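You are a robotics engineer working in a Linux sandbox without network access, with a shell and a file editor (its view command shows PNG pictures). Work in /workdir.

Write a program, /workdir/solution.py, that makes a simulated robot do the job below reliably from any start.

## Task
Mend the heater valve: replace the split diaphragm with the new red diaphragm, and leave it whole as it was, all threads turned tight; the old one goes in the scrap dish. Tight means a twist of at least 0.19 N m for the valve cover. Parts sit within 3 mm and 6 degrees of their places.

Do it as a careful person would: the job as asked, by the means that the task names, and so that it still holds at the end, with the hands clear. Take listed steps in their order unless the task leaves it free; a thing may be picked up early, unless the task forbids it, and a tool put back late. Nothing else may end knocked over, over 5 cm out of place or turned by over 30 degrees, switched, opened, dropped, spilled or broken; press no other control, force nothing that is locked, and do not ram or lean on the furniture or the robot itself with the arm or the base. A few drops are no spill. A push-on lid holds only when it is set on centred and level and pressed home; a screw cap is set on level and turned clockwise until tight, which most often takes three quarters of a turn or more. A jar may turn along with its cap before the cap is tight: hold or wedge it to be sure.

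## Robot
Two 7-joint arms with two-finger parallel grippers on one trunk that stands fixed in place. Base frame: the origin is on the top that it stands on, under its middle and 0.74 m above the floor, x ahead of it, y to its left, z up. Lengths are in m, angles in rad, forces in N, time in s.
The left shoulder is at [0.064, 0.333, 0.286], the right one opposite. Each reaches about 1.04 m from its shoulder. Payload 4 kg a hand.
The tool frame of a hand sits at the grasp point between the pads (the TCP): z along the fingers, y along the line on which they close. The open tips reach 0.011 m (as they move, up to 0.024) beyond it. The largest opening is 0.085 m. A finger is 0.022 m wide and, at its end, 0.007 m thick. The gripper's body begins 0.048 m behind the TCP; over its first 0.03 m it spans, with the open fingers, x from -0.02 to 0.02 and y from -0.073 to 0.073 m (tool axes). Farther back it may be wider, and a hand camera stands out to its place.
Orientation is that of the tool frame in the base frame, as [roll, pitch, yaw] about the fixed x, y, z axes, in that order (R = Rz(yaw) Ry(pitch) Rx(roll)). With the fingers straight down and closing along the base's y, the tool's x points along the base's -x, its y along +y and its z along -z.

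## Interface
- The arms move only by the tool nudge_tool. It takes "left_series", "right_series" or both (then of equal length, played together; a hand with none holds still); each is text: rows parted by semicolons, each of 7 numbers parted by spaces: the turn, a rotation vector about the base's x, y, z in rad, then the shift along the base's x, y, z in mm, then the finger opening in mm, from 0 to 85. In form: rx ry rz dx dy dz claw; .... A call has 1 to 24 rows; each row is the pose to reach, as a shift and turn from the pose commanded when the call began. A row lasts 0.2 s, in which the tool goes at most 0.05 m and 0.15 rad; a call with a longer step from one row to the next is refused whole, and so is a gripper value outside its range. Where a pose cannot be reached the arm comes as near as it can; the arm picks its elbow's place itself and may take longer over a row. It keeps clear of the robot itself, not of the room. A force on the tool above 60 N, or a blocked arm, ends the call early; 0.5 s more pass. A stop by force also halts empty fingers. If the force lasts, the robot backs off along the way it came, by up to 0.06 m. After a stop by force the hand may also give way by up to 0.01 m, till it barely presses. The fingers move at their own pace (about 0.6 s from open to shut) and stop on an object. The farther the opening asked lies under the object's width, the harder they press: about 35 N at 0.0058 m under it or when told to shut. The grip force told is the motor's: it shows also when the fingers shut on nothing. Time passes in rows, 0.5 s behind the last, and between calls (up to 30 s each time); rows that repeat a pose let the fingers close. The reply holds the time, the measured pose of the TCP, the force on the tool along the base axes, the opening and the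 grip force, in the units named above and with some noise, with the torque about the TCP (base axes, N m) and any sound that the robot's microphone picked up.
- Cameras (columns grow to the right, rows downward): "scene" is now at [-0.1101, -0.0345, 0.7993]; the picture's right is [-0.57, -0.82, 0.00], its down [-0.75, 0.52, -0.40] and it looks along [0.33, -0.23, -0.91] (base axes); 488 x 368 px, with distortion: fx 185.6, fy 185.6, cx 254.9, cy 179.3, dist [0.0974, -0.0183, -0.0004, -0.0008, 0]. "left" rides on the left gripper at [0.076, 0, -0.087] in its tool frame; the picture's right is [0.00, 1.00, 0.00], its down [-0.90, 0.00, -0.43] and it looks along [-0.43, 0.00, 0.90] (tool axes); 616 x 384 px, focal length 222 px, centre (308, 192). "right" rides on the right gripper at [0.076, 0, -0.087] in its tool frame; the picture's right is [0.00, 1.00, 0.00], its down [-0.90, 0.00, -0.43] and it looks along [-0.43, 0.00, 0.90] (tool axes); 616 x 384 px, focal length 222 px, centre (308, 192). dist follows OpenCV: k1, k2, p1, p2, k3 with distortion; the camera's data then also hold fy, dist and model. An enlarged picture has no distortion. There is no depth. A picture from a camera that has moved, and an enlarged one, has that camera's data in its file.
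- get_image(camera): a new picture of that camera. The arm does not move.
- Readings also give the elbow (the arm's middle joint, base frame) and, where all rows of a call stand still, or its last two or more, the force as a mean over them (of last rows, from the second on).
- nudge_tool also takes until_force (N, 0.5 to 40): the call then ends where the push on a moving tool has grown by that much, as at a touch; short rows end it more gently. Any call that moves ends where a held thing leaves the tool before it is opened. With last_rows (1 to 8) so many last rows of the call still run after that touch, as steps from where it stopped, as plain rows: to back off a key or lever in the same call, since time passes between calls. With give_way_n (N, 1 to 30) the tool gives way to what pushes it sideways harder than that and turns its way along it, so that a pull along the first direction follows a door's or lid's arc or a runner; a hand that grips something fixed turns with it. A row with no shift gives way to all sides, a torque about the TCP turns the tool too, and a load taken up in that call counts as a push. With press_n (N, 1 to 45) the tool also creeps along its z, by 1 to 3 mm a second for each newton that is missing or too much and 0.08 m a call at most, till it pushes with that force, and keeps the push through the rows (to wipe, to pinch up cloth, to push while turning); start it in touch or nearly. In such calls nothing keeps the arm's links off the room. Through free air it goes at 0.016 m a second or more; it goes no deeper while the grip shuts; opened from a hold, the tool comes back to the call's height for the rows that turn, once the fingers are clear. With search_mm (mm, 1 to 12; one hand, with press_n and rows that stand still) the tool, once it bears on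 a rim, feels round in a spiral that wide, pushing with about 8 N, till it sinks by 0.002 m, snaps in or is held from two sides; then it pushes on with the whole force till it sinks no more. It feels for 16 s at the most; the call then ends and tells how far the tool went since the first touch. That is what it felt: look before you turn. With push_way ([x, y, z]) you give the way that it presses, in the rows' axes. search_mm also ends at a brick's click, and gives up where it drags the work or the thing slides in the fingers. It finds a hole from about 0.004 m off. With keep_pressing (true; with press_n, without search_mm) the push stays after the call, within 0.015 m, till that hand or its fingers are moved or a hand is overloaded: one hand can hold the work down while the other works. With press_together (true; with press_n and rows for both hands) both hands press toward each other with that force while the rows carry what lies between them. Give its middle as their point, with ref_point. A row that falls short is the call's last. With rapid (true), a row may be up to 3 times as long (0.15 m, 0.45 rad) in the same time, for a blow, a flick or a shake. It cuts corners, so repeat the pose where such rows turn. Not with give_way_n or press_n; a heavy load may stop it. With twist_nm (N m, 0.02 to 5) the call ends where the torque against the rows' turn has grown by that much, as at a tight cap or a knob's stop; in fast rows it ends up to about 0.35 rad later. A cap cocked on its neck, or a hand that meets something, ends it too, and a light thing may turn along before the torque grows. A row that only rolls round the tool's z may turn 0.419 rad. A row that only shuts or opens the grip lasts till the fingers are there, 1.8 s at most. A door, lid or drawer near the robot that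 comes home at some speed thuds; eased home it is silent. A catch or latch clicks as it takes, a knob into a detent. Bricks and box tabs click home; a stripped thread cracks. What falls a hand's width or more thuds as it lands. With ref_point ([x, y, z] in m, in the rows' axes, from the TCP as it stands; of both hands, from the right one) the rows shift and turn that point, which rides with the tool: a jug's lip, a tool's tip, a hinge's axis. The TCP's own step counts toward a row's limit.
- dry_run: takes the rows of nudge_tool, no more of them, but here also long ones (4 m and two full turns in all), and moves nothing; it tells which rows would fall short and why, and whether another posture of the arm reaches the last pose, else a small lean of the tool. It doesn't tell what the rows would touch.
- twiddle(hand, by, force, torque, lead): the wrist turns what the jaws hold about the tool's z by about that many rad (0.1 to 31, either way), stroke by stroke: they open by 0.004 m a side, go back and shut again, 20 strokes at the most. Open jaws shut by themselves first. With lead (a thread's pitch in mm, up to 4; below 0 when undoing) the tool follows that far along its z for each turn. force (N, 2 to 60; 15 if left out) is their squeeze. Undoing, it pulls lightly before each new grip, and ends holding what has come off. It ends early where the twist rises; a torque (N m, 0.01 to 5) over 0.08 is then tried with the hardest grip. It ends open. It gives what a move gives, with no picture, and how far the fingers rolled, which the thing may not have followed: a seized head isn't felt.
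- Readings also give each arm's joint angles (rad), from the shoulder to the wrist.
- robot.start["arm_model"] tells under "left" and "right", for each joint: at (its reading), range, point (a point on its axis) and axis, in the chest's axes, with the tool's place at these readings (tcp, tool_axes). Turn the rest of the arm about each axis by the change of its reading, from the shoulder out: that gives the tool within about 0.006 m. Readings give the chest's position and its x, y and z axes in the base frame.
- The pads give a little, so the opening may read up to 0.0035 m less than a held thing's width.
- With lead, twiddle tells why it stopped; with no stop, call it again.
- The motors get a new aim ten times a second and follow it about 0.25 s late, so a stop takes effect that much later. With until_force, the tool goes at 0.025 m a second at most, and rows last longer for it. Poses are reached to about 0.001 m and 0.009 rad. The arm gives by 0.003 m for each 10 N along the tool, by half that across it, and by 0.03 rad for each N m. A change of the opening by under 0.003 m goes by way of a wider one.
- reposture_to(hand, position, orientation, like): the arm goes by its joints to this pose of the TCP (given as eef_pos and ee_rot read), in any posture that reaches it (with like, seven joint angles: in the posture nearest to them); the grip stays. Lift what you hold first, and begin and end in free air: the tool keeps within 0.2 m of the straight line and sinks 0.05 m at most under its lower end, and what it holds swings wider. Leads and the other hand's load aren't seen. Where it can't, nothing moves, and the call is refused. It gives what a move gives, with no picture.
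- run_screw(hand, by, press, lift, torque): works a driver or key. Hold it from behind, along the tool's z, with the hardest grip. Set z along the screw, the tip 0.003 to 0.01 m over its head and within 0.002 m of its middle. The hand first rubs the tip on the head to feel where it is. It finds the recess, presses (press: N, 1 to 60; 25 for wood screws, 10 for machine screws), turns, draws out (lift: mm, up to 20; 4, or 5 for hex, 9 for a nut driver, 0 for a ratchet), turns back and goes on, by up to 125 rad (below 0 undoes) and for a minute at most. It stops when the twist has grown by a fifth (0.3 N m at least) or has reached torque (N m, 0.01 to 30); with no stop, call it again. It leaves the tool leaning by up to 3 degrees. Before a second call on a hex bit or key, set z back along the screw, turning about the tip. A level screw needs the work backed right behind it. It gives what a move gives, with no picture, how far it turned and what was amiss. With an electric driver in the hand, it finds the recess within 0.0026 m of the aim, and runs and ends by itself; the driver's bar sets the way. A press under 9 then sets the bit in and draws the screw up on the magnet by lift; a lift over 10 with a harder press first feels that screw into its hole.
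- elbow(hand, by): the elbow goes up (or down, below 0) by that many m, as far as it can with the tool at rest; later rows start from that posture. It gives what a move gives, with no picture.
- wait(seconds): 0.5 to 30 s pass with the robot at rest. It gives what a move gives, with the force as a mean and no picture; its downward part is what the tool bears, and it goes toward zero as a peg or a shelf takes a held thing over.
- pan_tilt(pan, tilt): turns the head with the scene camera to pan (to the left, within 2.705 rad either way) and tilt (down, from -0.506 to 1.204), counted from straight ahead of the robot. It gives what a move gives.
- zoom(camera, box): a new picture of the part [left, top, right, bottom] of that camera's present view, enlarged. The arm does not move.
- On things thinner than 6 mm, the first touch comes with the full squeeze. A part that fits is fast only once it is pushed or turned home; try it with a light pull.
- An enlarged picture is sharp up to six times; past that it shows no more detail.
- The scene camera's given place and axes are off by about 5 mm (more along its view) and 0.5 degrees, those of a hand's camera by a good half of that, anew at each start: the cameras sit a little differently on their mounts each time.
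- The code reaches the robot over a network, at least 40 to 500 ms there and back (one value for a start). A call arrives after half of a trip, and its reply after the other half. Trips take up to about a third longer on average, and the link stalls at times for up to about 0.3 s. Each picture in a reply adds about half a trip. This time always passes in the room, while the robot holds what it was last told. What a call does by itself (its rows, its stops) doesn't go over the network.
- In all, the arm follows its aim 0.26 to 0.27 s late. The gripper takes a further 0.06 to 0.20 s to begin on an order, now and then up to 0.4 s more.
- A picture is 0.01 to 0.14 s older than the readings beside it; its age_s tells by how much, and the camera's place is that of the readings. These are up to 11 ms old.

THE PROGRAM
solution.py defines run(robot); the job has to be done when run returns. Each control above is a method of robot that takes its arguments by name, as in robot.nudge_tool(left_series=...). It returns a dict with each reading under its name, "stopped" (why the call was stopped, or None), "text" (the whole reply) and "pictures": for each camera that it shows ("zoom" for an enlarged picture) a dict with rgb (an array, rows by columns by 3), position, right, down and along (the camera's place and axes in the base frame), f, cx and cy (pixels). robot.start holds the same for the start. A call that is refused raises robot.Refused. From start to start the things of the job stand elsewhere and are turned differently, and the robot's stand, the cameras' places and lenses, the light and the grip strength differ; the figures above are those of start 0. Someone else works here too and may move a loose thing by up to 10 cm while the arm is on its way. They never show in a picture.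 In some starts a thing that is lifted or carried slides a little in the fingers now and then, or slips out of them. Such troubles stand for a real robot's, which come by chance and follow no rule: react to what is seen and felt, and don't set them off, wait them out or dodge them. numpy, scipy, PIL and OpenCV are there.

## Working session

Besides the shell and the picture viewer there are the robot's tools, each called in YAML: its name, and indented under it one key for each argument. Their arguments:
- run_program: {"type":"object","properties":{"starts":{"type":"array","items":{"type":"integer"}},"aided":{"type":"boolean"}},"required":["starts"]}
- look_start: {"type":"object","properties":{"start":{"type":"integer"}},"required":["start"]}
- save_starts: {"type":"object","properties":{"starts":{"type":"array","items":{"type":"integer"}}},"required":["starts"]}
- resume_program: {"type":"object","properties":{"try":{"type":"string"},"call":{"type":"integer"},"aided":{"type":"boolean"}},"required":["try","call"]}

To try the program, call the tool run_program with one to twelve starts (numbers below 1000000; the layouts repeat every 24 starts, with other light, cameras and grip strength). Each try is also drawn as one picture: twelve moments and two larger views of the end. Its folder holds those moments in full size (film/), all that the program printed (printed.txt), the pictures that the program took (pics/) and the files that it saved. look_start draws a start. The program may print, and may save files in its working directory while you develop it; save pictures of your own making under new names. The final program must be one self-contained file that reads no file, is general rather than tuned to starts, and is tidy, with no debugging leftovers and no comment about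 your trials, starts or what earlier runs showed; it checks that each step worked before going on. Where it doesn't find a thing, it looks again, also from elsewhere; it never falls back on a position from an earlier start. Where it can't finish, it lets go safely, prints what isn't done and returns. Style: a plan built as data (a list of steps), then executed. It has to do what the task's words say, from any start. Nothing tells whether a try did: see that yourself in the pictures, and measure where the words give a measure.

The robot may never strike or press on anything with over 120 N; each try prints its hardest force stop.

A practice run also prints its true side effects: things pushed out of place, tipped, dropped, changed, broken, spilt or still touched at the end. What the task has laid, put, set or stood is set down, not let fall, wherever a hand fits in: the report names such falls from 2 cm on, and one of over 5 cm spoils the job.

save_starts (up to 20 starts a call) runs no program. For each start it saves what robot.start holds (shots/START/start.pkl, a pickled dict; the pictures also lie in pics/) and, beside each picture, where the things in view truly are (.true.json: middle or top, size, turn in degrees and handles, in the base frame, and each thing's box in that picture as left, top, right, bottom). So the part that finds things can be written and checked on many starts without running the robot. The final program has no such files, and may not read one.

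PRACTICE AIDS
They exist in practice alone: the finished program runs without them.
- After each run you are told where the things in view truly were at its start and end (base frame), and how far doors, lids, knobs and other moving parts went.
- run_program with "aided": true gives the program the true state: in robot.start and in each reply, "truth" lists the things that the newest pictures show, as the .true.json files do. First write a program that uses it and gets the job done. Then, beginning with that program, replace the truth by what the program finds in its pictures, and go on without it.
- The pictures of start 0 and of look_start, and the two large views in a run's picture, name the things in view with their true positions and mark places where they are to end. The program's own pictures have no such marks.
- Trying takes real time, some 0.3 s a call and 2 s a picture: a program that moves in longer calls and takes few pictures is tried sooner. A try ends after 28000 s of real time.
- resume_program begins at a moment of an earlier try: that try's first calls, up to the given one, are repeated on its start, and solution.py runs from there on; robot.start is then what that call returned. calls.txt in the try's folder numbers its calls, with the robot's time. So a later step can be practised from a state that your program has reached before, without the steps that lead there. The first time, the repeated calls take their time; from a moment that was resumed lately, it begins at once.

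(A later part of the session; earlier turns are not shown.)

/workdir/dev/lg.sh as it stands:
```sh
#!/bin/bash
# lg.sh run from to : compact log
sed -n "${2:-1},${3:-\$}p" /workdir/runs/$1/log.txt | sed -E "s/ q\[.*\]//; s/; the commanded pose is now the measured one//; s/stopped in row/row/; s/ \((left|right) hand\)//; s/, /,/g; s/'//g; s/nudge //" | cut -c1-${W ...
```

```bash
cd /workdir; dev/lg.sh 041_start91 172 312
```

```text
== fit the red diaphragm
  126 r x12  t289.5 p[401.3,-277.0,76.5] y97 l9.7 F[0.3,0.9,0.2] M[0.0,-0.01,0.0]  w0.0363 g0.1 
  127 zoom right
    fit red diaphragm  q1.00 at[403.0,-275.6,0.6] tilt0.1 err[2.0,0.4,0.6] T0 
  128 r x1  t291.0 p[402.5,-274.1,73.7] y97 l9.6 F[-0.3,-0.1,0.0] M[0.01,-0.02,0.01]  w0.0363 g0.1 
  129 r x9 {until_force: 8} t293.5 p[402.8,-274.6,33.1] y97 l9.6 F[-0.2,0.8,-0.2] M[-0.02,-0.02,0.03]  w0.0363 g0.1 
  130 zoom right
    fit red diaphragm  q0.98 at[403.0,-275.2,0.6] tilt0.1 err[2.0,0.8,0.6] T0 
  131 r x1  t294.9 p[402.9,-273.2,33.4] y97 l9.6 F[0.0,0.5,0.2] M[0.01,0.02,0.0]  w0.0363 g0.0 
  132 r x2  t296.4 p[402.9,-273.2,33.3] y97 l9.6 F[0.2,0.0,-0.2] M[-0.04,0.03,0.02]  w0.0141 g23.8 
  133 r x6 {until_force: 9} t298.3 p[402.2,-273.7,45.0] y97 l9.6 F[0.3,-0.1,-0.4] M[0.0,-0.05,0.0]  w0.0141 g23.5 
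  134 r x1  t299.3 p[402.1,-273.8,55.5] y97 l9.6 F[-0.1,0.1,0.1] M[0.01,-0.01,-0.01] foot[402.5,-275.4,23.3] w0.0141 g23.4 
  135 r x24  t304.9 p[261.4,-427.7,103.4] y22 l9.7 F[0.2,0.0,0.5] M[-0.03,0.02,-0.03] foot[259.9,-428.5,71.2] w0.0141 g23.1 
  136 r x4  t306.4 p[223.2,-419.8,123.1] y15 l10.0 F[-1.0,0.7,-0.1] M[-0.01,0.0,-0.02] foot[221.4,-420.5,90.9] w0.0141 g23.5 
  137 zoom right
    fit valve  q0.94 at[248.6,-362.4,0.0] tilt0.0 err[1.6,-0.4,0.0] T0 
  138 r x6  t308.9 p[250.0,-361.6,104.1] y15 l9.7 F[0.0,-0.1,-0.2] M[0.03,-0.01,0.0] foot[248.4,-362.2,71.9] w0.0141 g23.9 
  139 zoom right
    fit red diaphragm hand q1.00 at[249.3,-362.6,70.6] tilt0.8 err[1.3,0.4,-0.4] T1 inhand[4.8,0.5,33.2] a9.0
  140 r x3 {until_force: 4} t310.6 p[247.8,-362.2,93.7] y15 l9.2 F[-0.4,1.0,0.2] M[0.02,0.02,-0.01] foot[247.4,-363.1,60.2] w0.0141 g23.8 
  141 r x1  t311.6 p[249.2,-361.1,93.9] y15 l9.2 F[-0.3,0.2,0.1] M[0.0,0.01,-0.04] foot[248.8,-362.0,60.4] w0.0141 g23.6 
  142 r x1  t312.5 p[248.9,-362.5,93.8] y15 l9.2 F[0.1,0.3,-0.3] M[0.01,-0.03,0.01] foot[248.5,-363.4,60.3] w0.0141 g24.0 
  143 r x1  t313.4 p[248.9,-362.4,93.7] y15 l9.2 F[-0.5,0.0,-0.7] M[0.01,-0.03,-0.01] foot[248.5,-363.3,60.2] w0.0141 g24.0 
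  144 r x19 {until_force: 3} t316.8 p[249.4,-361.3,83.4] y15 l9.2 F[-0.7,-0.2,0.0] M[0.05,0.03,0.02] foot[249.0,-362.2,49.9] w0.0141 g23.7 STOP row 13: the force on the tool changed by as much as was asked; the
    lower 0.042 -> 0.04989500230795443 0.0s
  145 r x2  t318.1 p[249.4,-361.3,83.4] y15 l9.2 F[0.7,-0.5,-0.3] M[0.01,0.04,0.01]  w0.0363 g0.1 
  146 r x5  t319.8 p[249.4,-361.3,123.6] y15 l9.1 F[-0.4,0.0,0.0] M[-0.02,0.02,-0.03]  w0.0363 g0.1 
  147 zoom right
    fit red diaphragm  q0.80 at[251.3,-361.4,54.0] tilt4.3 err[4.3,0.6,4.0] T0 
  148 r x16  t324.3 p[250.6,-362.2,184.4] y-75 l-0.2 F[-0.8,-0.5,0.6] M[0.02,-0.05,-0.02]  w0.0363 g0.1 
  149 zoom right
    fit red diaphragm  q0.70 at[249.9,-362.3,51.5] tilt2.5 err[2.9,-0.3,1.5] T0 
    fit red diaphragm  q0.70 at[249.9,-362.3,51.5] tilt2.5 err[2.9,-0.3,1.5] T0 
== fit the push pin
  150 r x10  t328.0 p[229.6,-512.4,110.8] y-113 l9.6 F[-0.4,0.0,-0.2] M[0.02,0.02,0.0]  w0.0363 g0.1 
  151 zoom right
    fit push pin  q0.96 at[229.8,-509.5,-1.2] tilt2.5 err[1.8,0.5,-1.2] T0 
  152 r x1  t330.0 p[228.0,-513.7,109.4] y-113 l12.0 F[0.6,-0.3,-0.2] M[0.02,0.01,0.0]  w0.0279 g0.0 
  153 r x13 {until_force: 8} t333.3 p[226.9,-513.2,45.6] y-113 l12.0 F[0.7,0.6,-0.4] M[0.0,-0.02,0.03]  w0.0279 g0.0 
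  154 zoom right
    fit push pin  q0.00 at[229.8,-509.5,-1.2] tilt2.5 err[-48.2,69.5,-1.2] T0 
!! Trouble(the push pin is not between the fingers) [fit_in,pick_up,close_on]
  155 r x2  t335.0 p[227.4,-513.2,45.9] y-113 l12.0 F[0.4,-0.3,-0.9] M[-0.02,0.05,0.02]  w0.0528 g0.1 
  156 r x13  t338.3 p[227.7,-513.2,169.7] y-113 l11.9 F[-0.6,-0.5,0.3] M[0.0,0.0,0.01]  w0.0528 g0.1 
== fit the push pin
  157 r x8  t340.8 p[113.3,-549.4,180.9] y-161 l28.3 F[0.3,0.6,-0.8] M[0.01,0.0,0.02]  w0.0846 g0.0 
  158 get_image right
  159 r x17  t345.6 p[314.4,-598.9,180.5] y-47 l28.5 F[-0.2,-0.6,-0.2] M[-0.01,0.01,-0.03]  w0.0846 g0.0 
  160 get_image right
  161 r x17  t350.3 p[275.6,-396.0,180.6] y68 l28.6 F[0.4,1.5,-0.3] M[0.0,-0.04,-0.01]  w0.0846 g0.0 
  162 get_image right
    solid push pin s0.23 at[279.8,-578.8,1.0] axis[ 0.04 -0.    1.  ] tilt2 mid[280.8,-578.8,29.0] T[0.278,-0.579,0.028] 0 2s
    solid push pin s0.12 at[244.8,-679.0,4.5] axis[-0.06  0.23  0.97] tilt14 mid[243.2,-672.5,31.7] T[0.278,-0.579,0.028] 0 2s
    solid push pin s0.13 at[112.2,-533.2,4.6] axis[ 0.24 -0.03  0.97] tilt14 mid[118.9,-534.0,31.7] T[0.278,-0.579,0.028] 0 2s
    solid push pin s0.10 at[207.2,-348.7,13.3] axis[ 0.39 -0.5   0.77] tilt39 mid[218.1,-362.7,35.0] T[0.278,-0.579,0.028] 0 2s
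    solid push pin s0.14 at[57.1,-479.9,4.5] axis[ 0.23 -0.    0.97] tilt13 mid[63.7,-479.9,31.7] T[0.278,-0.579,0.028] 0 1s
  163 r x11  t362.3 p[230.4,-511.0,109.6] y15 l7.4 F[-1.1,-0.2,-0.9] M[-0.01,0.03,0.0]  w0.0846 g0.1 
  164 zoom right
    fit push pin  q0.00 at[229.8,-509.5,-1.2] tilt2.5 err[-48.2,69.5,-1.2] T0 
    spot push pin -> [190.0,-546.0,4.0] 0.1s
    fit push pin  q0.47 at[204.4,-534.4,8.4] tilt57.1 err[-73.6,44.6,8.4] T0 
  165 r x15  t366.8 p[205.1,-534.7,154.6] y-75 l-0.1 F[-0.5,-0.3,0.5] M[-0.02,0.0,0.03]  w0.0846 g0.1 
  166 zoom right
    fit push pin  q0.00 at[206.0,-532.6,12.0] tilt57.4 err[-72.0,46.4,12.0] T0 
    fit push pin  q0.00 at[204.4,-534.4,8.4] tilt0.0 err[-73.6,44.6,8.4] T0 
  167 r x16  t371.9 p[177.2,-563.6,98.8] y17 l-44.3 F[-0.1,0.1,-0.5] M[-0.01,-0.01,0.01]  w0.0846 g0.1 
  168 zoom right
    fit push pin  q0.00 at[204.4,-534.4,8.4] tilt57.1 err[-73.6,44.6,8.4] T0 
    spot push pin -> [130.0,-506.0,4.0] 0.1s
    fit push pin  q0.25 at[134.8,-517.0,9.4] tilt12.5 err[-143.2,62.0,9.4] T0 
  169 get_image right
    spot push pin -> [278.0,-578.0,4.0] 0.2s
  170 r x10  t376.5 p[280.4,-577.3,113.8] y30 l9.4 F[1.1,0.4,-0.6] M[0.01,0.0,0.01]  w0.0846 g0.0 
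  171 zoom right
    fit push pin  q0.99 at[279.2,-579.1,-1.0] tilt3.0 err[1.2,-0.1,-1.0] T0 
  172 r x14  t380.6 p[279.3,-579.6,145.3] y-60 l-0.1 F[-0.2,-0.2,-0.2] M[0.01,-0.01,0.01]  w0.0846 g0.0 
  173 zoom right
    fit push pin  q0.94 at[279.7,-579.0,-0.5] tilt1.1 err[1.7,0.0,-0.5] T0 
    fit push pin  q0.94 at[279.7,-579.0,-0.5] tilt1.1 err[1.7,0.0,-0.5] T0 
  174 r x3  t382.6 p[281.6,-579.7,109.8] y-60 l9.5 F[0.3,-0.5,-0.2] M[0.04,0.0,-0.01]  w0.0284 g0.1 
  175 r x13 {until_force: 8} t385.9 p[281.7,-580.3,46.7] y-60 l9.5 F[1.0,0.4,-0.1] M[0.0,-0.03,-0.03]  w0.0284 g0.1 
  176 zoom right
    fit push pin  q0.84 at[279.4,-578.7,-0.5] tilt1.1 err[1.4,0.3,-0.5] T0 
  177 r x1  t387.3 p[281.9,-580.4,47.0] y-60 l9.4 F[-1.1,-0.7,0.1] M[0.02,-0.04,0.01]  w0.0284 g0.1 
  178 r x2  t388.6 p[281.7,-579.6,46.8] y-60 l9.4 F[0.3,-0.4,0.4] M[-0.03,-0.02,0.01]  w0.0058 g22.8 
  179 r x6 {until_force: 9} t390.5 p[281.4,-579.4,59.8] y-60 l9.4 F[0.3,-1.0,-0.8] M[0.0,-0.03,-0.01]  w0.0058 g22.3 
  180 r x3  t391.9 p[281.2,-579.5,92.5] y-60 l9.4 F[0.2,0.7,0.1] M[0.02,0.01,-0.01] foot[279.5,-578.7,44.5] w0.0058 g22.3 
  181 r x21  t396.9 p[212.3,-352.5,152.4] y-15 l9.5 F[-0.5,-0.3,0.1] M[0.0,-0.01,0.01] foot[210.8,-351.8,104.4] w0.0058 g23.4 
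  182 zoom right
    fit valve  q0.80 at[248.2,-361.8,0.0] tilt0.0 err[1.2,0.2,0.0] T0 
  183 r x3  t398.8 p[249.9,-362.5,151.9] y-15 l9.6 F[-0.1,-0.5,-0.3] M[0.01,0.0,0.0] foot[248.4,-361.8,103.9] w0.0058 g22.5 
  184 zoom right
    fit push pin hand q0.99 at[249.8,-361.5,105.5] tilt3.5 err[1.8,0.5,-0.5] T0 inhand[7.4,-0.7,45.9] a6.1
  185 r x9 {until_force: 4} t401.8 p[245.2,-361.8,117.7] y-15 l6.1 F[-0.4,-0.3,-0.1] M[0.03,0.0,-0.03] foot[247.9,-361.5,71.3] w0.0058 g22.0 
  186 r x24 {until_force: 3} t406.1 p[245.1,-361.6,102.8] y-15 l6.1 F[-0.2,-0.3,0.1] M[0.03,0.03,0.03] foot[247.8,-361.3,56.4] w0.0058 g22.7 STOP row 18: the force on the tool changed by as much as was asked; t
    lower 0.045 -> 0.05642101049751182 0.0s
  187 r x12 {until_force: 5} t407.4 p[245.2,-361.6,102.8] y-15 l6.1 F[0.2,0.6,1.2] M[-0.01,0.02,-0.02] foot[247.9,-361.3,56.4] w0.0058 g22.5 STOP row 3: the force on the tool changed by as much as was asked; th
    lower 0.045 -> 0.05642101049751182 0.0s
  188 r x4 {search_mm: 3,press_n: 6,push_way: [0,0,-1]} t424.6 p[246.4,-363.6,101.4] y-15 l5.3 F[3.9,0.9,5.8] M[-0.04,-0.13,0.04] foot[249.7,-363.4,55.1] w0.0058 g22.2 
!! Trouble(the push pin does not go in) [fit_in,insert]
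  189 r x5  t426.3 p[243.7,-363.0,152.2] y-15 l5.8 F[-0.1,-0.1,-0.1] M[-0.02,-0.06,-0.01] foot[246.6,-362.7,105.8] w0.0058 g22.6 
== fit the push pin
  190 r x4  t427.9 p[228.4,-309.7,154.4] y-8 l6.8 F[0.1,-0.4,-0.5] M[-0.02,0.03,0.02] foot[230.4,-309.1,108.0] w0.0058 g22.6 
  191 r x1  t428.9 p[232.5,-309.2,153.6] y-8 l6.2 F[-0.3,0.2,-0.4] M[-0.01,0.0,0.01] foot[235.0,-308.9,107.2] w0.0058 g22.0 
  192 zoom right
    fit valve  q0.33 at[248.7,-361.5,0.0] tilt0.0 err[1.7,0.5,0.0] T0 
    spot valve -> [250.0,-362.0,0.0] 0.1s
    fit valve  q0.33 at[248.7,-361.5,0.0] tilt0.0 err[1.7,0.5,0.0] T0 
  193 get_image right
    spot valve -> [250.0,-362.0,0.0] 0.1s
  194 r x1  t431.1 p[235.1,-310.2,153.7] y-8 l6.2 F[0.1,-0.2,-0.2] M[0.0,0.02,0.01] foot[237.6,-309.9,107.3] w0.0058 g22.5 
  195 zoom right
    fit valve  q0.32 at[248.4,-361.6,0.0] tilt0.0 err[1.4,0.4,0.0] T0 
    spot valve -> [250.0,-362.0,0.0] 0.1s
    fit valve  q0.32 at[248.4,-361.6,0.0] tilt0.0 err[1.4,0.4,0.0] T0 
  196 get_image right
    spot valve -> [250.0,-362.0,0.0] 0.1s
  197 r x1  t433.4 p[235.0,-310.1,153.7] y-8 l6.2 F[0.2,-1.0,-0.7] M[-0.03,0.0,-0.03] foot[237.5,-309.8,107.3] w0.0058 g22.3 
  198 zoom right
    fit valve  q0.31 at[248.5,-361.6,0.0] tilt0.0 err[1.5,0.4,0.0] T0 
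    spot valve -> [250.0,-362.0,0.0] 0.1s
    fit valve  q0.31 at[248.5,-361.6,0.0] tilt0.0 err[1.5,0.4,0.0] T0 
  199 get_image right
    spot valve -> [250.0,-362.0,0.0] 0.1s
  200 r x1  t435.7 p[235.0,-310.1,153.7] y-8 l6.2 F[0.2,1.4,0.0] M[-0.01,-0.01,0.01] foot[237.5,-309.8,107.3] w0.0058 g22.3 
  201 zoom right
    fit valve  q0.31 at[248.6,-361.7,0.0] tilt0.0 err[1.6,0.3,0.0] T0 
    spot valve -> [250.0,-362.0,0.0] 0.1s
    fit valve  q0.31 at[248.6,-361.7,0.0] tilt0.0 err[1.6,0.3,0.0] T0 
  202 get_image right
    spot valve -> [250.0,-362.0,0.0] 0.1s
  203 r x1  t438.0 p[235.0,-310.1,153.7] y-8 l6.2 F[0.0,-0.8,-0.2] M[-0.03,-0.03,-0.01] foot[237.5,-309.8,107.3] w0.0058 g22.5 
  204 zoom right
    fit valve  q0.32 at[248.5,-361.6,0.0] tilt0.0 err[1.5,0.4,0.0] T0 
    spot valve -> [250.0,-362.0,0.0] 0.1s
    fit valve  q0.32 at[248.5,-361.6,0.0] tilt0.0 err[1.5,0.4,0.0] T0 
  205 get_image right
    spot valve -> [250.0,-362.0,0.0] 0.1s
!! Trouble(the valve could not be measured) [fit_in,insert,approach]
  206 r x1  t440.2 p[235.0,-310.1,153.7] y-8 l6.2 F[-0.1,0.5,-0.1] M[0.03,0.0,0.04] foot[237.5,-309.8,107.3] w0.0058 g23.2 
== fit the push pin
```

```bash
cd /workdir; cat src/10_parts.py; ls runs/041_start91/pics | sed -n 30,60p; python3 - <<'E'
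import json
for l in open('runs/041_start91/views.jsonl'):
    v=json.loads(l)
    if 135<v['n']<200:
        print(v['n'],[(t['name'],t['centre'],t['tilt']) for t in v['truth'] if t['name'] in('red diaphragm','heater valve','push pin')])
E
```

```text
# ---------------------------------------------------------------- the things

# A round part, measured from the middle of its foot.
#   edges: circles at which a shade ends, as (shade, radius, height on the side that faces the
#          camera, height on the far side, +1 if the shade lies inside and -1 if outside)
#   posts: upright cylinders (radius, bottom, top) that make it up; the last one is gripped
#   seat:  height of its foot in the valve;  bite: height down to which the pads may reach
Part = namedtuple("Part", "name edges posts seat bite", defaults=(None, None))
UNSEEN = np.nan

COVER = Part("valve cover", (("yellow", 0.0378, 0.0012, 0.0141, 1), ("light", 0.0035, 0.0545, 0.0545, -1)),
             ((0.0375, 0.0, 0.014), (0.026, 0.014, 0.031), (0.0155, 0.031, 0.054)), 0.045, 0.036)
PIN = Part("push pin", (("white", 0.01845, 0.0027, 0.0027, 1),),
           ((0.0185, 0.0, 0.003), (0.0105, 0.003, 0.019), (0.003, 0.019, 0.056)), 0.053, 0.023)
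NEW = Part("red diaphragm", (("red", 0.028, 0.0024, 0.005, 1),),
           ((0.028, 0.0, 0.005), (0.007, 0.005, 0.018)), 0.050, 0.0075)
OLD = NEW._replace(name="split diaphragm", edges=(("black", *NEW.edges[0][1:]),))

# The shut valve is known by its cover, the open one by its rim and what lies within.
SHUT = Part("valve", (("yellow", 0.0378, UNSEEN, 0.0594, 1),), ((0.0375, 0.0, 0.076), (0.0155, 0.076, 0.099)))
WHOLE = SHUT._replace(edges=(("yellow", 0.0378, 0.046, 0.0594, 1), ("yellow", 0.003, UNSEEN, 0.1076, -1)))
RIM = ("brass", 0.0332, UNSEEN, 0.056, 1)
EMPTY = Part("valve", (RIM, ("brass", 0.02165, 0.051, 0.051, -1)), ((0.035, 0.0, 0.05), (0.007, 0.05, 0.068)))
WORN = EMPTY._replace(edges=(RIM, ("brass", 0.02845, 0.0546, 0.0549, -1)))
MENDED = EMPTY._replace(edges=(RIM, ("brass", 0.029, 0.0562, 0.0545, -1)))
DISH = Part("scrap dish", None, ((0.072, 0.0, 0.02),))

# The things that have the shade of a part.
LOOKALIKES = {PIN.name: ("valve", DISH.name), COVER.name: ("valve",), DISH.name: ("valve",)}

SURFACES = {"table": 0.0, "mat": 0.008}
PLATE_RADIUS, PLATE_HEIGHT, RIM_HEIGHT = 0.075, 0.035, 0.056
THREAD_LENGTH, THREAD_PITCH = 0.005, 0.002
DISH_SIDE, DISH_FLOOR = 0.11, 0.004

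# The leaflet stands on a foot and leans back.  Its drawings (across, up the slope, radius)
# have the colours of the real parts.
LEAFLET_WIDTH, LEAFLET_DEPTH, LEAFLET_SLOPE, LEAFLET_LEAN = 0.42, 0.193, 0.305, np.pi / 6
LEAFLET_DRAWINGS = np.array([[0.134, 0.064, 0.03], [0.0, 0.082, 0.022], [-0.135, 0.082, 0.012],
                             [0.0, 0.229, 0.008], [-0.128, 0.195, 0.008]])
LEAFLET_BLANKS = np.array([[u, s] for u in (-0.195, -0.066, 0.06, 0.195) for s in (0.012, 0.14, 0.19, 0.235)])
FACE = turn_by([-LEAFLET_LEAN, 0, 0])


def leaflet_distance(leaflet, points):
    """Distance of points from the leaflet, whose pose is the middle of its front edge."""
    u, v, z = np.moveaxis((points - leaflet[0]) @ leaflet[1], -1, 0)
    front = z * np.sin(LEAFLET_LEAN) - v * np.cos(LEAFLET_LEAN)
    top = LEAFLET_SLOPE * np.cos(LEAFLET_LEAN)
    section = np.maximum(np.maximum(front, -v), np.maximum(v - LEAFLET_DEPTH, z - top))
    side = np.abs(u) - LEAFLET_WIDTH / 2
    return np.hypot(np.maximum(section, 0), np.maximum(side, 0)) + np.minimum(np.maximum(section, side), 0)


def height_of(part):
    return part.posts[-1][2]


def boxes_of(posts):
    return np.array([[[-radius, -radius, bottom], [radius, radius, top]] for radius, bottom, top in posts])


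def tip_reach(opening):
    """How far the fingertips stand out beyond the TCP."""
    return 0.0235 - 0.0125 * (opening / 0.085) ** 2


def finger_boxes(opening):
    """Boxes in the tool frame that enclose what the camera sees of its own gripper."""
    half, reach = opening / 2, tip_reach(opening)
    one = np.array([[[-0.012, half - 0.001, -0.05], [0.012, half + 0.0085, reach + 0.0005]],
                    [[-0.012, half, -0.05], [0.012, half + 0.016, reach - 0.007]],
                    [[-0.02, half, -0.08], [0.02, 0.04 + 0.9 * half, reach - 0.046]]])
    return np.vstack([one, np.sort(one * [1, -1, 1], axis=1), [[[-0.04, -0.075, -0.08], [0.018, 0.075, -0.05]]]])


def hidden(eye, points, screens):
    """Which points are screened from the eye; each named screen is a pose with boxes in it."""
    found = np.zeros(points.shape[:-1], bool)
    for (origin, axes), boxes in screens.values():
        start = (eye - origin) @ axes
        slowness = 1 / (np.moveaxis((points - eye) @ axes, -1, 0) + 1e-12)
        for low, high in boxes:
            enter, leave = 0.0, 0.995
            for k in range(3):
                a, b = (low[k] - start[k]) * slowness[k], (high[k] - start[k]) * slowness[k]
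                enter, leave = np.maximum(enter, np.minimum(a, b)), np.minimum(leave, np.maximum(a, b))
            found |= enter < leave
    return found
032_zoom.png
036_zoom.json
036_zoom.png
101_right.json
101_right.png
104_zoom.json
104_zoom.png
109_zoom.json
109_zoom.png
111_zoom.json
111_zoom.png
115_zoom.json
115_zoom.png
120_right.json
120_right.png
123_zoom.json
123_zoom.png
128_zoom.json
128_zoom.png
130_zoom.json
130_zoom.png
134_zoom.json
134_zoom.png
140_right.json
140_right.png
143_zoom.json
143_zoom.png
149_right.json
149_right.png
150_zoom.json
150_zoom.png
137 [('heater valve', [0.247, -0.362, 0.028], 0), ('red diaphragm', [0.221, -0.421, 0.099], 1), ('push pin', [0.228, -0.51, 0.028], 0)]
139 [('heater valve', [0.247, -0.362, 0.028], 0), ('red diaphragm', [0.248, -0.363, 0.08], 1), ('push pin', [0.228, -0.51, 0.028], 0)]
147 [('heater valve', [0.247, -0.362, 0.028], 0), ('red diaphragm', [0.247, -0.362, 0.059], 0), ('push pin', [0.228, -0.51, 0.028], 0)]
149 [('heater valve', [0.247, -0.362, 0.028], 0), ('red diaphragm', [0.247, -0.362, 0.059], 0), ('push pin', [0.228, -0.51, 0.028], 0)]
151 [('heater valve', [0.247, -0.362, 0.028], 0), ('red diaphragm', [0.247, -0.362, 0.059], 0), ('push pin', [0.228, -0.51, 0.028], 0)]
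154 [('heater valve', [0.247, -0.362, 0.028], 0), ('red diaphragm', [0.247, -0.362, 0.059], 0), ('push pin', [0.278, -0.579, 0.028], 0)]
158 [('heater valve', [0.247, -0.362, 0.028], 0), ('red diaphragm', [0.247, -0.362, 0.059], 0), ('push pin', [0.278, -0.579, 0.028], 0)]
160 [('heater valve', [0.247, -0.362, 0.028], 0), ('red diaphragm', [0.247, -0.362, 0.059], 0), ('push pin', [0.278, -0.579, 0.028], 0)]
162 [('heater valve', [0.247, -0.362, 0.028], 0), ('red diaphragm', [0.247, -0.362, 0.059], 0), ('push pin', [0.278, -0.579, 0.028], 0)]
164 [('heater valve', [0.247, -0.362, 0.028], 0), ('red diaphragm', [0.247, -0.362, 0.059], 0), ('push pin', [0.278, -0.579, 0.028], 0)]
166 [('heater valve', [0.247, -0.362, 0.028], 0), ('red diaphragm', [0.247, -0.362, 0.059], 0), ('push pin', [0.278, -0.579, 0.028], 0)]
168 [('heater valve', [0.247, -0.362, 0.028], 0), ('red diaphragm', [0.247, -0.362, 0.059], 0), ('push pin', [0.278, -0.579, 0.028], 0)]
169 [('heater valve', [0.247, -0.362, 0.028], 0), ('red diaphragm', [0.247, -0.362, 0.059], 0), ('push pin', [0.278, -0.579, 0.028], 0)]
171 [('heater valve', [0.247, -0.362, 0.028], 0), ('red diaphragm', [0.247, -0.362, 0.059], 0), ('push pin', [0.278, -0.579, 0.028], 0)]
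173 [('heater valve', [0.247, -0.362, 0.028], 0), ('red diaphragm', [0.247, -0.362, 0.059], 0), ('push pin', [0.278, -0.579, 0.028], 0)]
176 [('heater valve', [0.247, -0.362, 0.028], 0), ('red diaphragm', [0.247, -0.362, 0.059], 0), ('push pin', [0.278, -0.579, 0.028], 0)]
182 [('heater valve', [0.247, -0.362, 0.028], 0), ('red diaphragm', [0.247, -0.362, 0.059], 0), ('push pin', [0.21, -0.352, 0.134], 0)]
184 [('heater valve', [0.247, -0.362, 0.028], 0), ('red diaphragm', [0.247, -0.362, 0.059], 0), ('push pin', [0.248, -0.362, 0.134], 0)]
192 [('heater valve', [0.247, -0.362, 0.028], 0), ('red diaphragm', [0.244, -0.362, 0.062], 7), ('push pin', [0.232, -0.309, 0.133], 0)]
193 [('heater valve', [0.247, -0.362, 0.028], 0), ('red diaphragm', [0.244, -0.362, 0.062], 7), ('push pin', [0.232, -0.309, 0.133], 0)]
195 [('heater valve', [0.247, -0.362, 0.028], 0), ('red diaphragm', [0.244, -0.362, 0.062], 7), ('push pin', [0.234, -0.31, 0.133], 0)]
196 [('heater valve', [0.247, -0.362, 0.028], 0), ('red diaphragm', [0.244, -0.362, 0.062], 7), ('push pin', [0.234, -0.31, 0.133], 0)]
198 [('heater valve', [0.247, -0.362, 0.028], 0), ('red diaphragm', [0.244, -0.362, 0.062], 7), ('push pin', [0.234, -0.31, 0.133], 0)]
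199 [('heater valve', [0.247, -0.362, 0.028], 0), ('red diaphragm', [0.244, -0.362, 0.062], 7), ('push pin', [0.234, -0.31, 0.133], 0)]
```

```bash
cd /workdir; cat src/40_arm.py
```

```text
# ---------------------------------------------------------------- the arm and its room

# Balls (x, y, z, radius in the tool frame) that enclose the hand and the wrist.
HAND_BALLS = np.array([
    [0, -0.048, -0.035, 0.020], [0, 0.048, -0.035, 0.020],
    [0, -0.048, -0.065, 0.026], [0, 0.048, -0.065, 0.026],
    [0, 0, -0.085, 0.045], [0, 0, -0.130, 0.046], [-0.052, 0, -0.085, 0.030],
    [0.080, -0.010, -0.085, 0.025], [0.080, 0.010, -0.085, 0.025],
    [0.055, -0.028, -0.150, 0.028], [0.055, 0.028, -0.150, 0.028],
    [0, 0, -0.180, 0.048], [0, 0, -0.240, 0.052], [0, 0, -0.310, 0.062]])
# The camera mast between the arms, as upright posts (x, y, radius, bottom, top).
MAST = [(0.0, 0.0, 0.055, 0.0, 0.12), (0.04, 0.0, 0.04, 0.05, 0.12), (-0.07, 0.0, 0.045, 0.05, 0.14),
        (-0.01, 0.0, 0.035, 0.0, 0.40), (-0.05, 0.0, 0.06, 0.40, 0.90)]
LINK_RADIUS, CLEARANCE = 0.055, 0.012
PARK_RADIUS, PARK_HEIGHT = 0.35, 0.38
DETOURS = (np.array([[0.0, 0.0], [0.05, 0.0], [0.1, 0.0]]), 0.1 * ROUND[::12, :2], 0.2 * ROUND[::12, :2])
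ROW_SHIFT, ROW_TURN = 0.04, 0.125
ARM_GIVE = 0.00033
WIDE_OPEN, SHUT_TIGHT = 0.085, 0.0
ORIGIN = (np.zeros(3), np.eye(3))


def strides_along(points, axes, step):
    """How many rows each stride from one pose to the next needs, with rows of this length."""
    spins = length(turn_of(axes[1:] @ axes[:-1].transpose(0, 2, 1)))
    return np.maximum(length(np.diff(points, axis=0)) / step, spins / ROW_TURN) + 1e-6


class Room:
    """What the arm must keep off: upright posts, the leaflet and the table."""

    def __init__(self):
        self.fixed = list(MAST)
        self.things = {}
        self.leaflet = None

    def distance(self, points, skip=()):
        posts = np.array(self.fixed + [post for name, own in self.things.items()
                                       if name not in skip for post in own])
        x, y, z = (points[..., k, None] for k in range(3))
        across = np.sqrt((x - posts[:, 0]) ** 2 + (y - posts[:, 1]) ** 2) - posts[:, 2]
        along = np.maximum(z - posts[:, 4], posts[:, 3] - z)
        outside = np.sqrt(np.maximum(across, 0) ** 2 + np.maximum(along, 0) ** 2)
        nearest = (outside + np.minimum(np.maximum(across, along), 0)).min(-1)
        if self.leaflet is not None:
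            nearest = np.minimum(nearest, leaflet_distance(self.leaflet, points) - 0.008)
        return nearest

    def screens(self):
        """What hides the table from a camera."""
        boxes = np.array([[[x - 0.9 * r, y - 0.9 * r, bottom], [x + 0.9 * r, y + 0.9 * r, top]]
                          for x, y, r, bottom, top in self.fixed])
        screens = {"robot": (ORIGIN, boxes)}
        if self.leaflet is not None:
            half = LEAFLET_WIDTH / 2 + 0.012
            screens["leaflet"] = ((self.leaflet[0], self.leaflet[1] @ FACE),
                                  [[[-half, 0, -0.01], [half, 0.01, LEAFLET_SLOPE + 0.012]]])
            screens["its foot"] = (self.leaflet, [[[-half, -0.008, -0.01], [half, LEAFLET_DEPTH + 0.01, 0.005]]])
        return screens


class Arm:
    """One arm: its readings, its commanded pose, what it holds, and what poses suit it."""

    def __init__(self, robot, hand, room):
        self.robot, self.hand, self.room = robot, hand, room
        model = robot.start["arm_model"][hand]
        joints = np.array(model["point"]) + robot.start["chest position"]
        self.shoulder = np.array([*joints[0, :2], joints[1, 2]])
        self.upper = length(joints[3] - joints[1])
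        self.fore = length(joints[5] - joints[3])
        self.wrist = length(np.array(model["tcp"]) - model["point"][5])
        self.roll_sign = np.sign(np.array(model["axis"][6]) @ np.array(model["tool_axes"])[:, 2])
        room.fixed += [(*self.shoulder[:2], 0.050, 0.0, 0.20), (*self.shoulder[:2], 0.068, 0.20, 0.35)]
        self.reply = robot.start
        self.aim = self.pose
        self.first_place = np.array(self.bearing(self.aim[0]))
        self.park_bearing = 0.7 * self.first_place[1]
        self.opening = WIDE_OPEN
        self.held = self.in_hand = self.held_width = self.lost = None
        self.gains, self.mount = np.ones(3), np.zeros(6)
        self.gains *= white_balance([self.view(robot.start["pictures"][hand])], TABLE_HUE)
        self.first_view = self.view(robot.start["pictures"][hand])
        self.camera = compose(invert(self.pose), self.first_view.told)

    # -- readings

    def read(self, name):
        return np.array(self.reply[f"{self.hand}_{name}"])

    @property
    def pose(self):
        return self.read("eef_pos"), Rotation.from_euler("xyz", self.read("ee_rot")).as_matrix()

    @property
    def width(self):
        return float(self.read("grip_width"))

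    @property
    def force(self):
        return self.read("wrist_force")

    @property
    def foot(self):
        """Where the foot of the held part is."""
        return compose(self.pose, self.in_hand)[0]

    @property
    def sag(self):
        """How far the held part could slide down and still be in the fingers."""
        top = self.in_hand[0] + height_of(self.held) * self.in_hand[1][:, 2]
        return max(tip_reach(self.held_width) - top[2], 0.004)

    @property
    def carry_height(self):
        return self.sag + 0.014

    def is_at(self, pose, within):
        """Whether the tool, out to a span from its TCP, is at this pose."""
        point, axes = self.pose
        return max(length(point - pose[0]), 0.14 * length(turn_of(axes.T @ pose[1]))) < within

    def twist_about(self, point):
        """The torque on the hand about the vertical through this point."""
        return float((self.read("moment") + np.cross(self.pose[0] - point, self.force))[2])

    # -- pictures

    def own_screens(self, pose):
        screens = {"fingers": (pose, finger_boxes(self.width))}
        if self.held:
            screens[self.held.name] = compose(pose, self.in_hand), boxes_of(self.held.posts)
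        return screens

    def view(self, picture):
        return View(picture, self.gains, self.mount, {**self.room.screens(), **self.own_screens(self.pose)})

    def look(self):
        return self.view(self.robot.get_image(camera=self.hand)["pictures"][self.hand])

    def pixels_of(self, points):
        """Where points given in the tool frame lie in the camera's picture."""
        local = (points - self.camera[0]) @ self.camera[1]
        return self.first_view.centre + self.first_view.focal * local[..., :2] / np.maximum(local[..., 2:], 1e-6)

    def zoom(self, points):
        """An enlarged picture that takes in these points."""
        size = np.array(self.first_view.rgb.shape[1::-1])
        pixels = self.pixels_of((points - self.pose[0]) @ self.pose[1])
        low, high = pixels.min(0), pixels.max(0)
        half = size * np.clip(((high - low) / size).max(), 1 / 6, 0.9) / 2
        middle = np.clip((low + high) / 2, half, size - half)
        box = [int(value) for value in (*(middle - half), *(middle + half))]
        return self.view(self.robot.zoom(camera=self.hand, box=box)["pictures"]["zoom"])

    def sight(self, points, axes, targets):
        """For each tool pose, which of the targets its camera sees."""
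        local = np.einsum("nkj,nji->nki", targets - points[:, None], axes)
        pixels, size = self.pixels_of(local), np.array(self.first_view.rgb.shape[1::-1])
        return ((pixels > 20) & (pixels < size - 20)).all(-1) & ~hidden(self.camera[0], local, self.own_screens(ORIGIN))

    # -- judging poses

    def bearing(self, points):
        """Distance and direction of points from the arm's foot."""
        offset = points[..., :2] - self.shoulder[:2]
        return length(offset), np.arctan2(offset[..., 1], offset[..., 0])

    def over(self, radius, bearing, height):
        return self.shoulder * [1, 1, 0] + np.expand_dims(radius, -1) * heading(bearing) + np.multiply.outer(height, UP)

    def parked(self, roll, forward=0.0):
        """A pose high over the table, with the hand turned by roll.  It is drawn back, or lies forward of
        that by a share of the way to where the hand first stood; to the sides there may be walls."""
        park = np.array([PARK_RADIUS, self.park_bearing])
        radius, bearing = park + forward * (self.first_place - park)
        return self.over(radius, bearing, PARK_HEIGHT), hand_axes(bearing + roll, 0.0)

    def strain(self, points, axes, skip=(), opening=None):
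        """For each tool pose: 0 if it is easy to reach, elbow up, and clear of everything;
        about 1 where a joint's limit or an obstacle is met."""
        z = axes[..., 2] + 0 * points
        wrist = points - self.wrist * z
        offset = wrist - self.shoulder
        span, level = length(offset), length(offset[..., :2])
        out = unit(offset * [1, 1, 0])
        across = np.cross(UP, out)
        bend = np.arccos(np.clip((self.upper ** 2 + span ** 2 - self.fore ** 2) / (2 * self.upper * span), -1, 1))
        rise = np.arctan2(offset[..., 2], level) + bend
        elbow = self.shoulder + self.upper * (np.cos(rise)[..., None] * out + np.sin(rise)[..., None] * UP)
        forearm = unit(wrist - elbow)
        hinge = unit(np.cross(forearm, z))
        flex, twist, roll = np.arccos(np.clip([dot(forearm, z), dot(hinge, across), -dot(hinge, axes[..., 1])], -1, 1))

        links = np.stack([elbow, (elbow + wrist) / 2, (self.shoulder + 2 * elbow) / 3], -2)
        gap = np.minimum(self.hand_gap(points, axes, skip, opening),
                         self.room.distance(links, skip).min(-1) - LINK_RADIUS)
        if self.room.leaflet is not None:
            # Behind a leaning hand the elbow may swing out and down by as much.
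            for way in (-1, 1):
                swing = way * length(z[..., :2])[..., None] * across - (1 + z[..., 2:]) * UP
                swung = elbow + self.upper * np.sin(bend)[..., None] * swing
                links = np.stack([swung, (swung + wrist) / 2], -2)
                gap = np.minimum(gap, leaflet_distance(self.room.leaflet, links).min(-1) - LINK_RADIUS)

        excess = [(0.260 - span) / 0.016, (span - 0.705) / 0.025, (0.15 - level) / 0.06, (-0.5 - out[..., 0]) / 0.3,
                  (0.35 - flex) / 0.25, (flex - 1.8) / 0.2, (twist - 1.7) / 0.5, (roll - 2.45) / 0.45,
                  1 - gap / CLEARANCE]
        return np.maximum(excess, 0).max(0)

    def hand_gap(self, points, axes, skip, opening):
        """For each tool pose, how far the hand and what it holds keep from the obstacles and the table."""
        half = (self.width if opening is None else opening) / 2 + 0.006
        balls = np.vstack([HAND_BALLS, [[0, -half, 0.006, 0.013], [0, half, 0.006, 0.013]]])
        if self.held:
            rim = self.held.posts[0][0] * ROUND[::12] - max(self.sag - 0.008, 0) * UP
            balls = np.vstack([balls, np.insert(self.in_hand[0] + rim @ self.in_hand[1].T, 3, 0.002, axis=1)])
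        centres = points[..., None, :] + np.einsum("...ij,kj->...ki", axes, balls[:, :3])
        over_table = centres[..., :len(HAND_BALLS), 2] - HAND_BALLS[:, 3] + 0.006
        return np.minimum((self.room.distance(centres, skip) - balls[:, 3]).min(-1), over_table.min(-1))

    def roll_at(self, points, axes):
        """The hand's yaw, counted from straight away from the arm's foot."""
        return wrap(yaw_and_lean(axes)[0] - self.bearing(points)[1])

    @property
    def roll(self):
        """The same for the commanded pose, on the side that the last joint is wound to."""
        wound = -self.roll_sign * self.read("joint angles")[6]
        return wound + wrap(self.roll_at(*self.aim) - wound)

    # -- moving

    def play(self, poses, opening=None, **options):
        """Runs through the poses, a row each; tells why the arm stopped early, if it did."""
        if opening is not None:
            self.opening = min(opening, WIDE_OPEN)
        for first in range(0, len(poses), 24):
            part = poses[first:first + 24]
            rows = [[*turn_of(axes @ self.aim[1].T), *(1000 * (point - self.aim[0])), 1000 * self.opening]
                    for point, axes in part]
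            series = ";".join(" ".join(f"{value:.4f}" for value in row) for row in rows)
            self.reply = self.robot.nudge_tool(**{self.hand + "_series": series}, **options)
            self.aim = self.pose if self.reply["stopped"] or "search_mm" in options else part[-1]
            if "press_n" in options and not self.reply["stopped"]:
                # Pressing has sunk the commanded pose below the tool by as much as the arm gives.
                self.aim = raised(self.aim, self.pose[0][2] - ARM_GIVE * self.force[2] - self.aim[0][2])
            if self.held and (self.width < 0.7 * self.held_width or "left the tool" in str(self.reply["stopped"])):
                self.lost, self.held = self.held, None
                raise Trouble(f"the {self.lost.name} slipped out of the fingers")
            if self.reply["stopped"]:
                return self.reply["stopped"]
        return None

    def line(self, goal, step=ROW_SHIFT):
        """The rows of a straight move to the goal."""
        shift, spin = goal[0] - self.aim[0], turn_of(goal[1] @ self.aim[1].T)
        count = int(max(1, np.ceil(length(shift) / step), np.ceil(length(spin) / ROW_TURN)))
        return [(self.aim[0] + shift * k / count, turn_by(spin * k / count) @ self.aim[1])
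                for k in range(1, count + 1)]

    def move(self, goal, step=ROW_SHIFT, opening=None, **options):
        return self.play(self.line(goal, step), opening, **options)

    def rise_to(self, height, step=ROW_SHIFT):
        self.move(raised(self.aim, max(height - self.aim[0][2], 0)), step)

    def unwind(self):
        """Close to its foot the arm may wind up its shoulder joints; turns them back, high in free air."""
        if abs(self.read("joint angles")[2]) > 1.25:
            self.rise_to(PARK_HEIGHT)
            point, axes = self.parked(0.0)
            self.reply = self.robot.reposture_to(hand=self.hand, position=point.tolist(),
                                                 orientation=Rotation.from_matrix(axes).as_euler("xyz").tolist(),
                                                 like=[-self.park_bearing, 0.1, 0.0, 1.5, 0.0, 1.5, 0.0])
            self.aim = self.pose

    def rest(self, **options):
        """Plays rows that stand still, which also gives the force as a mean."""
        self.play([self.aim] * 4, **options)

    def fingers(self, opening):
        self.play([self.aim] * 2, opening)

    def route(self, goal, bulge, opening):
        """A way that swings round the arm's foot, bulging outward and sideways, at heights that keep it
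        clear, and low with a load.  Gives its cost and its poses."""
        ends = []
        for pose, roll in ((self.aim, self.roll), (goal, self.roll_at(*goal))):
            yaw, lean = yaw_and_lean(pose[1])
            askew = turn_of(hand_axes(yaw, lean).T @ pose[1])
            ends.append(np.array([*self.bearing(pose[0]), roll, lean, *askew]))
        path = np.linspace(*ends, 41)
        path[:, :2] += np.outer(np.sin(np.linspace(0, np.pi, len(path))), bulge / [1, PARK_RADIUS])
        track = self.over(path[:, 0], path[:, 1], 0.0)
        axes = hand_axes(path[:, 1] + path[:, 2], path[:, 3]) @ turn_by(path[:, 4:])
        strides = strides_along(track, axes, ROW_SHIFT) * ROW_SHIFT

        first, last = self.aim[0][2], goal[0][2]
        lowest = min(first, last)
        if self.held:
            lowest = min(lowest, self.carry_height - min((axes @ self.in_hand[0])[:, 2]))
        heights = np.sort(np.append(np.arange(lowest, 0.45, 0.012), (first, last)))
        points = track[:, None] + heights[:, None] * UP
        toll = 2 + 300 * self.strain(points, axes[:, None], opening=opening) ** 2 + heights * (25 if self.held else -1)
        climb = np.cumsum(toll * np.gradient(heights), 1)
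        level = np.searchsorted(heights, first)
        total, came_from = np.abs(climb[0] - climb[0, level]), [np.full(len(heights), level)]
        for k, stride in enumerate(strides, 1):
            options = total + stride * toll[k] + np.abs(climb[k, :, None] - climb[k])
            total = options.min(1)
            came_from.append(options.argmin(1))

        level = np.searchsorted(heights, last)
        cost, cells = total[level], []
        for k in reversed(range(len(path))):
            way = 1 if came_from[k][level] > level else -1
            cells += [(k, index) for index in range(level, came_from[k][level] + way, way)]
            level = came_from[k][level]
        stations, levels = np.array(cells[::-1]).T
        return cost, points[stations, levels], axes[stations]

    def way_to(self, goal, opening):
        """The poses of the best way to the goal; None if none is clear."""
        ways = []
        for bulges in DETOURS:
            ways += [self.route(goal, bulge, opening) for bulge in bulges]
            _, points, axes = min(ways, key=lambda way: way[0])
            strain = self.strain(points, axes, opening=opening)
            excess = strain.max() - max(strain[0], strain[-1])
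            if excess < 0.5:
                break
        return (points, axes) if excess < 1 else None

    def travel(self, goal, opening=None):
        """Goes to the goal by a way that is clear."""
        if not self.is_at(self.aim, 0.004):
            self.aim = self.pose
        way = self.way_to(goal, max(self.width, opening or 0))
        if way is None:
            raise Trouble("there is no clear way")
        points, axes = way
        rows = np.append(0, np.cumsum(strides_along(points, axes, 0.015 if self.held else 0.025)))
        marks = np.interp(np.linspace(0, rows[-1], int(rows[-1]) + 2)[1:], rows, np.arange(len(rows)))
        between = Slerp(np.arange(len(axes)), Rotation.from_matrix(axes))(marks).as_matrix()
        places = np.stack([np.interp(marks, np.arange(len(points)), values) for values in points.T], -1)
        stopped = self.play(list(zip(places, between)), opening)
        if not stopped and not self.is_at(goal, 0.0016):
            self.aim = self.pose
            stopped = self.move(goal)
        if stopped or not self.is_at(goal, 0.006):
            self.aim = self.pose
            raise Trouble(f"the arm did not get there ({stopped})")

    def settle(self, point):
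        """Corrects the commanded pose till the hand stands right over the point."""
        for _ in range(3):
            error = (point - self.pose[0]) * [1, 1, 0]
            if length(error) < 0.0006:
                break
            self.move((self.aim[0] + 0.7 * error, self.aim[1]))
```

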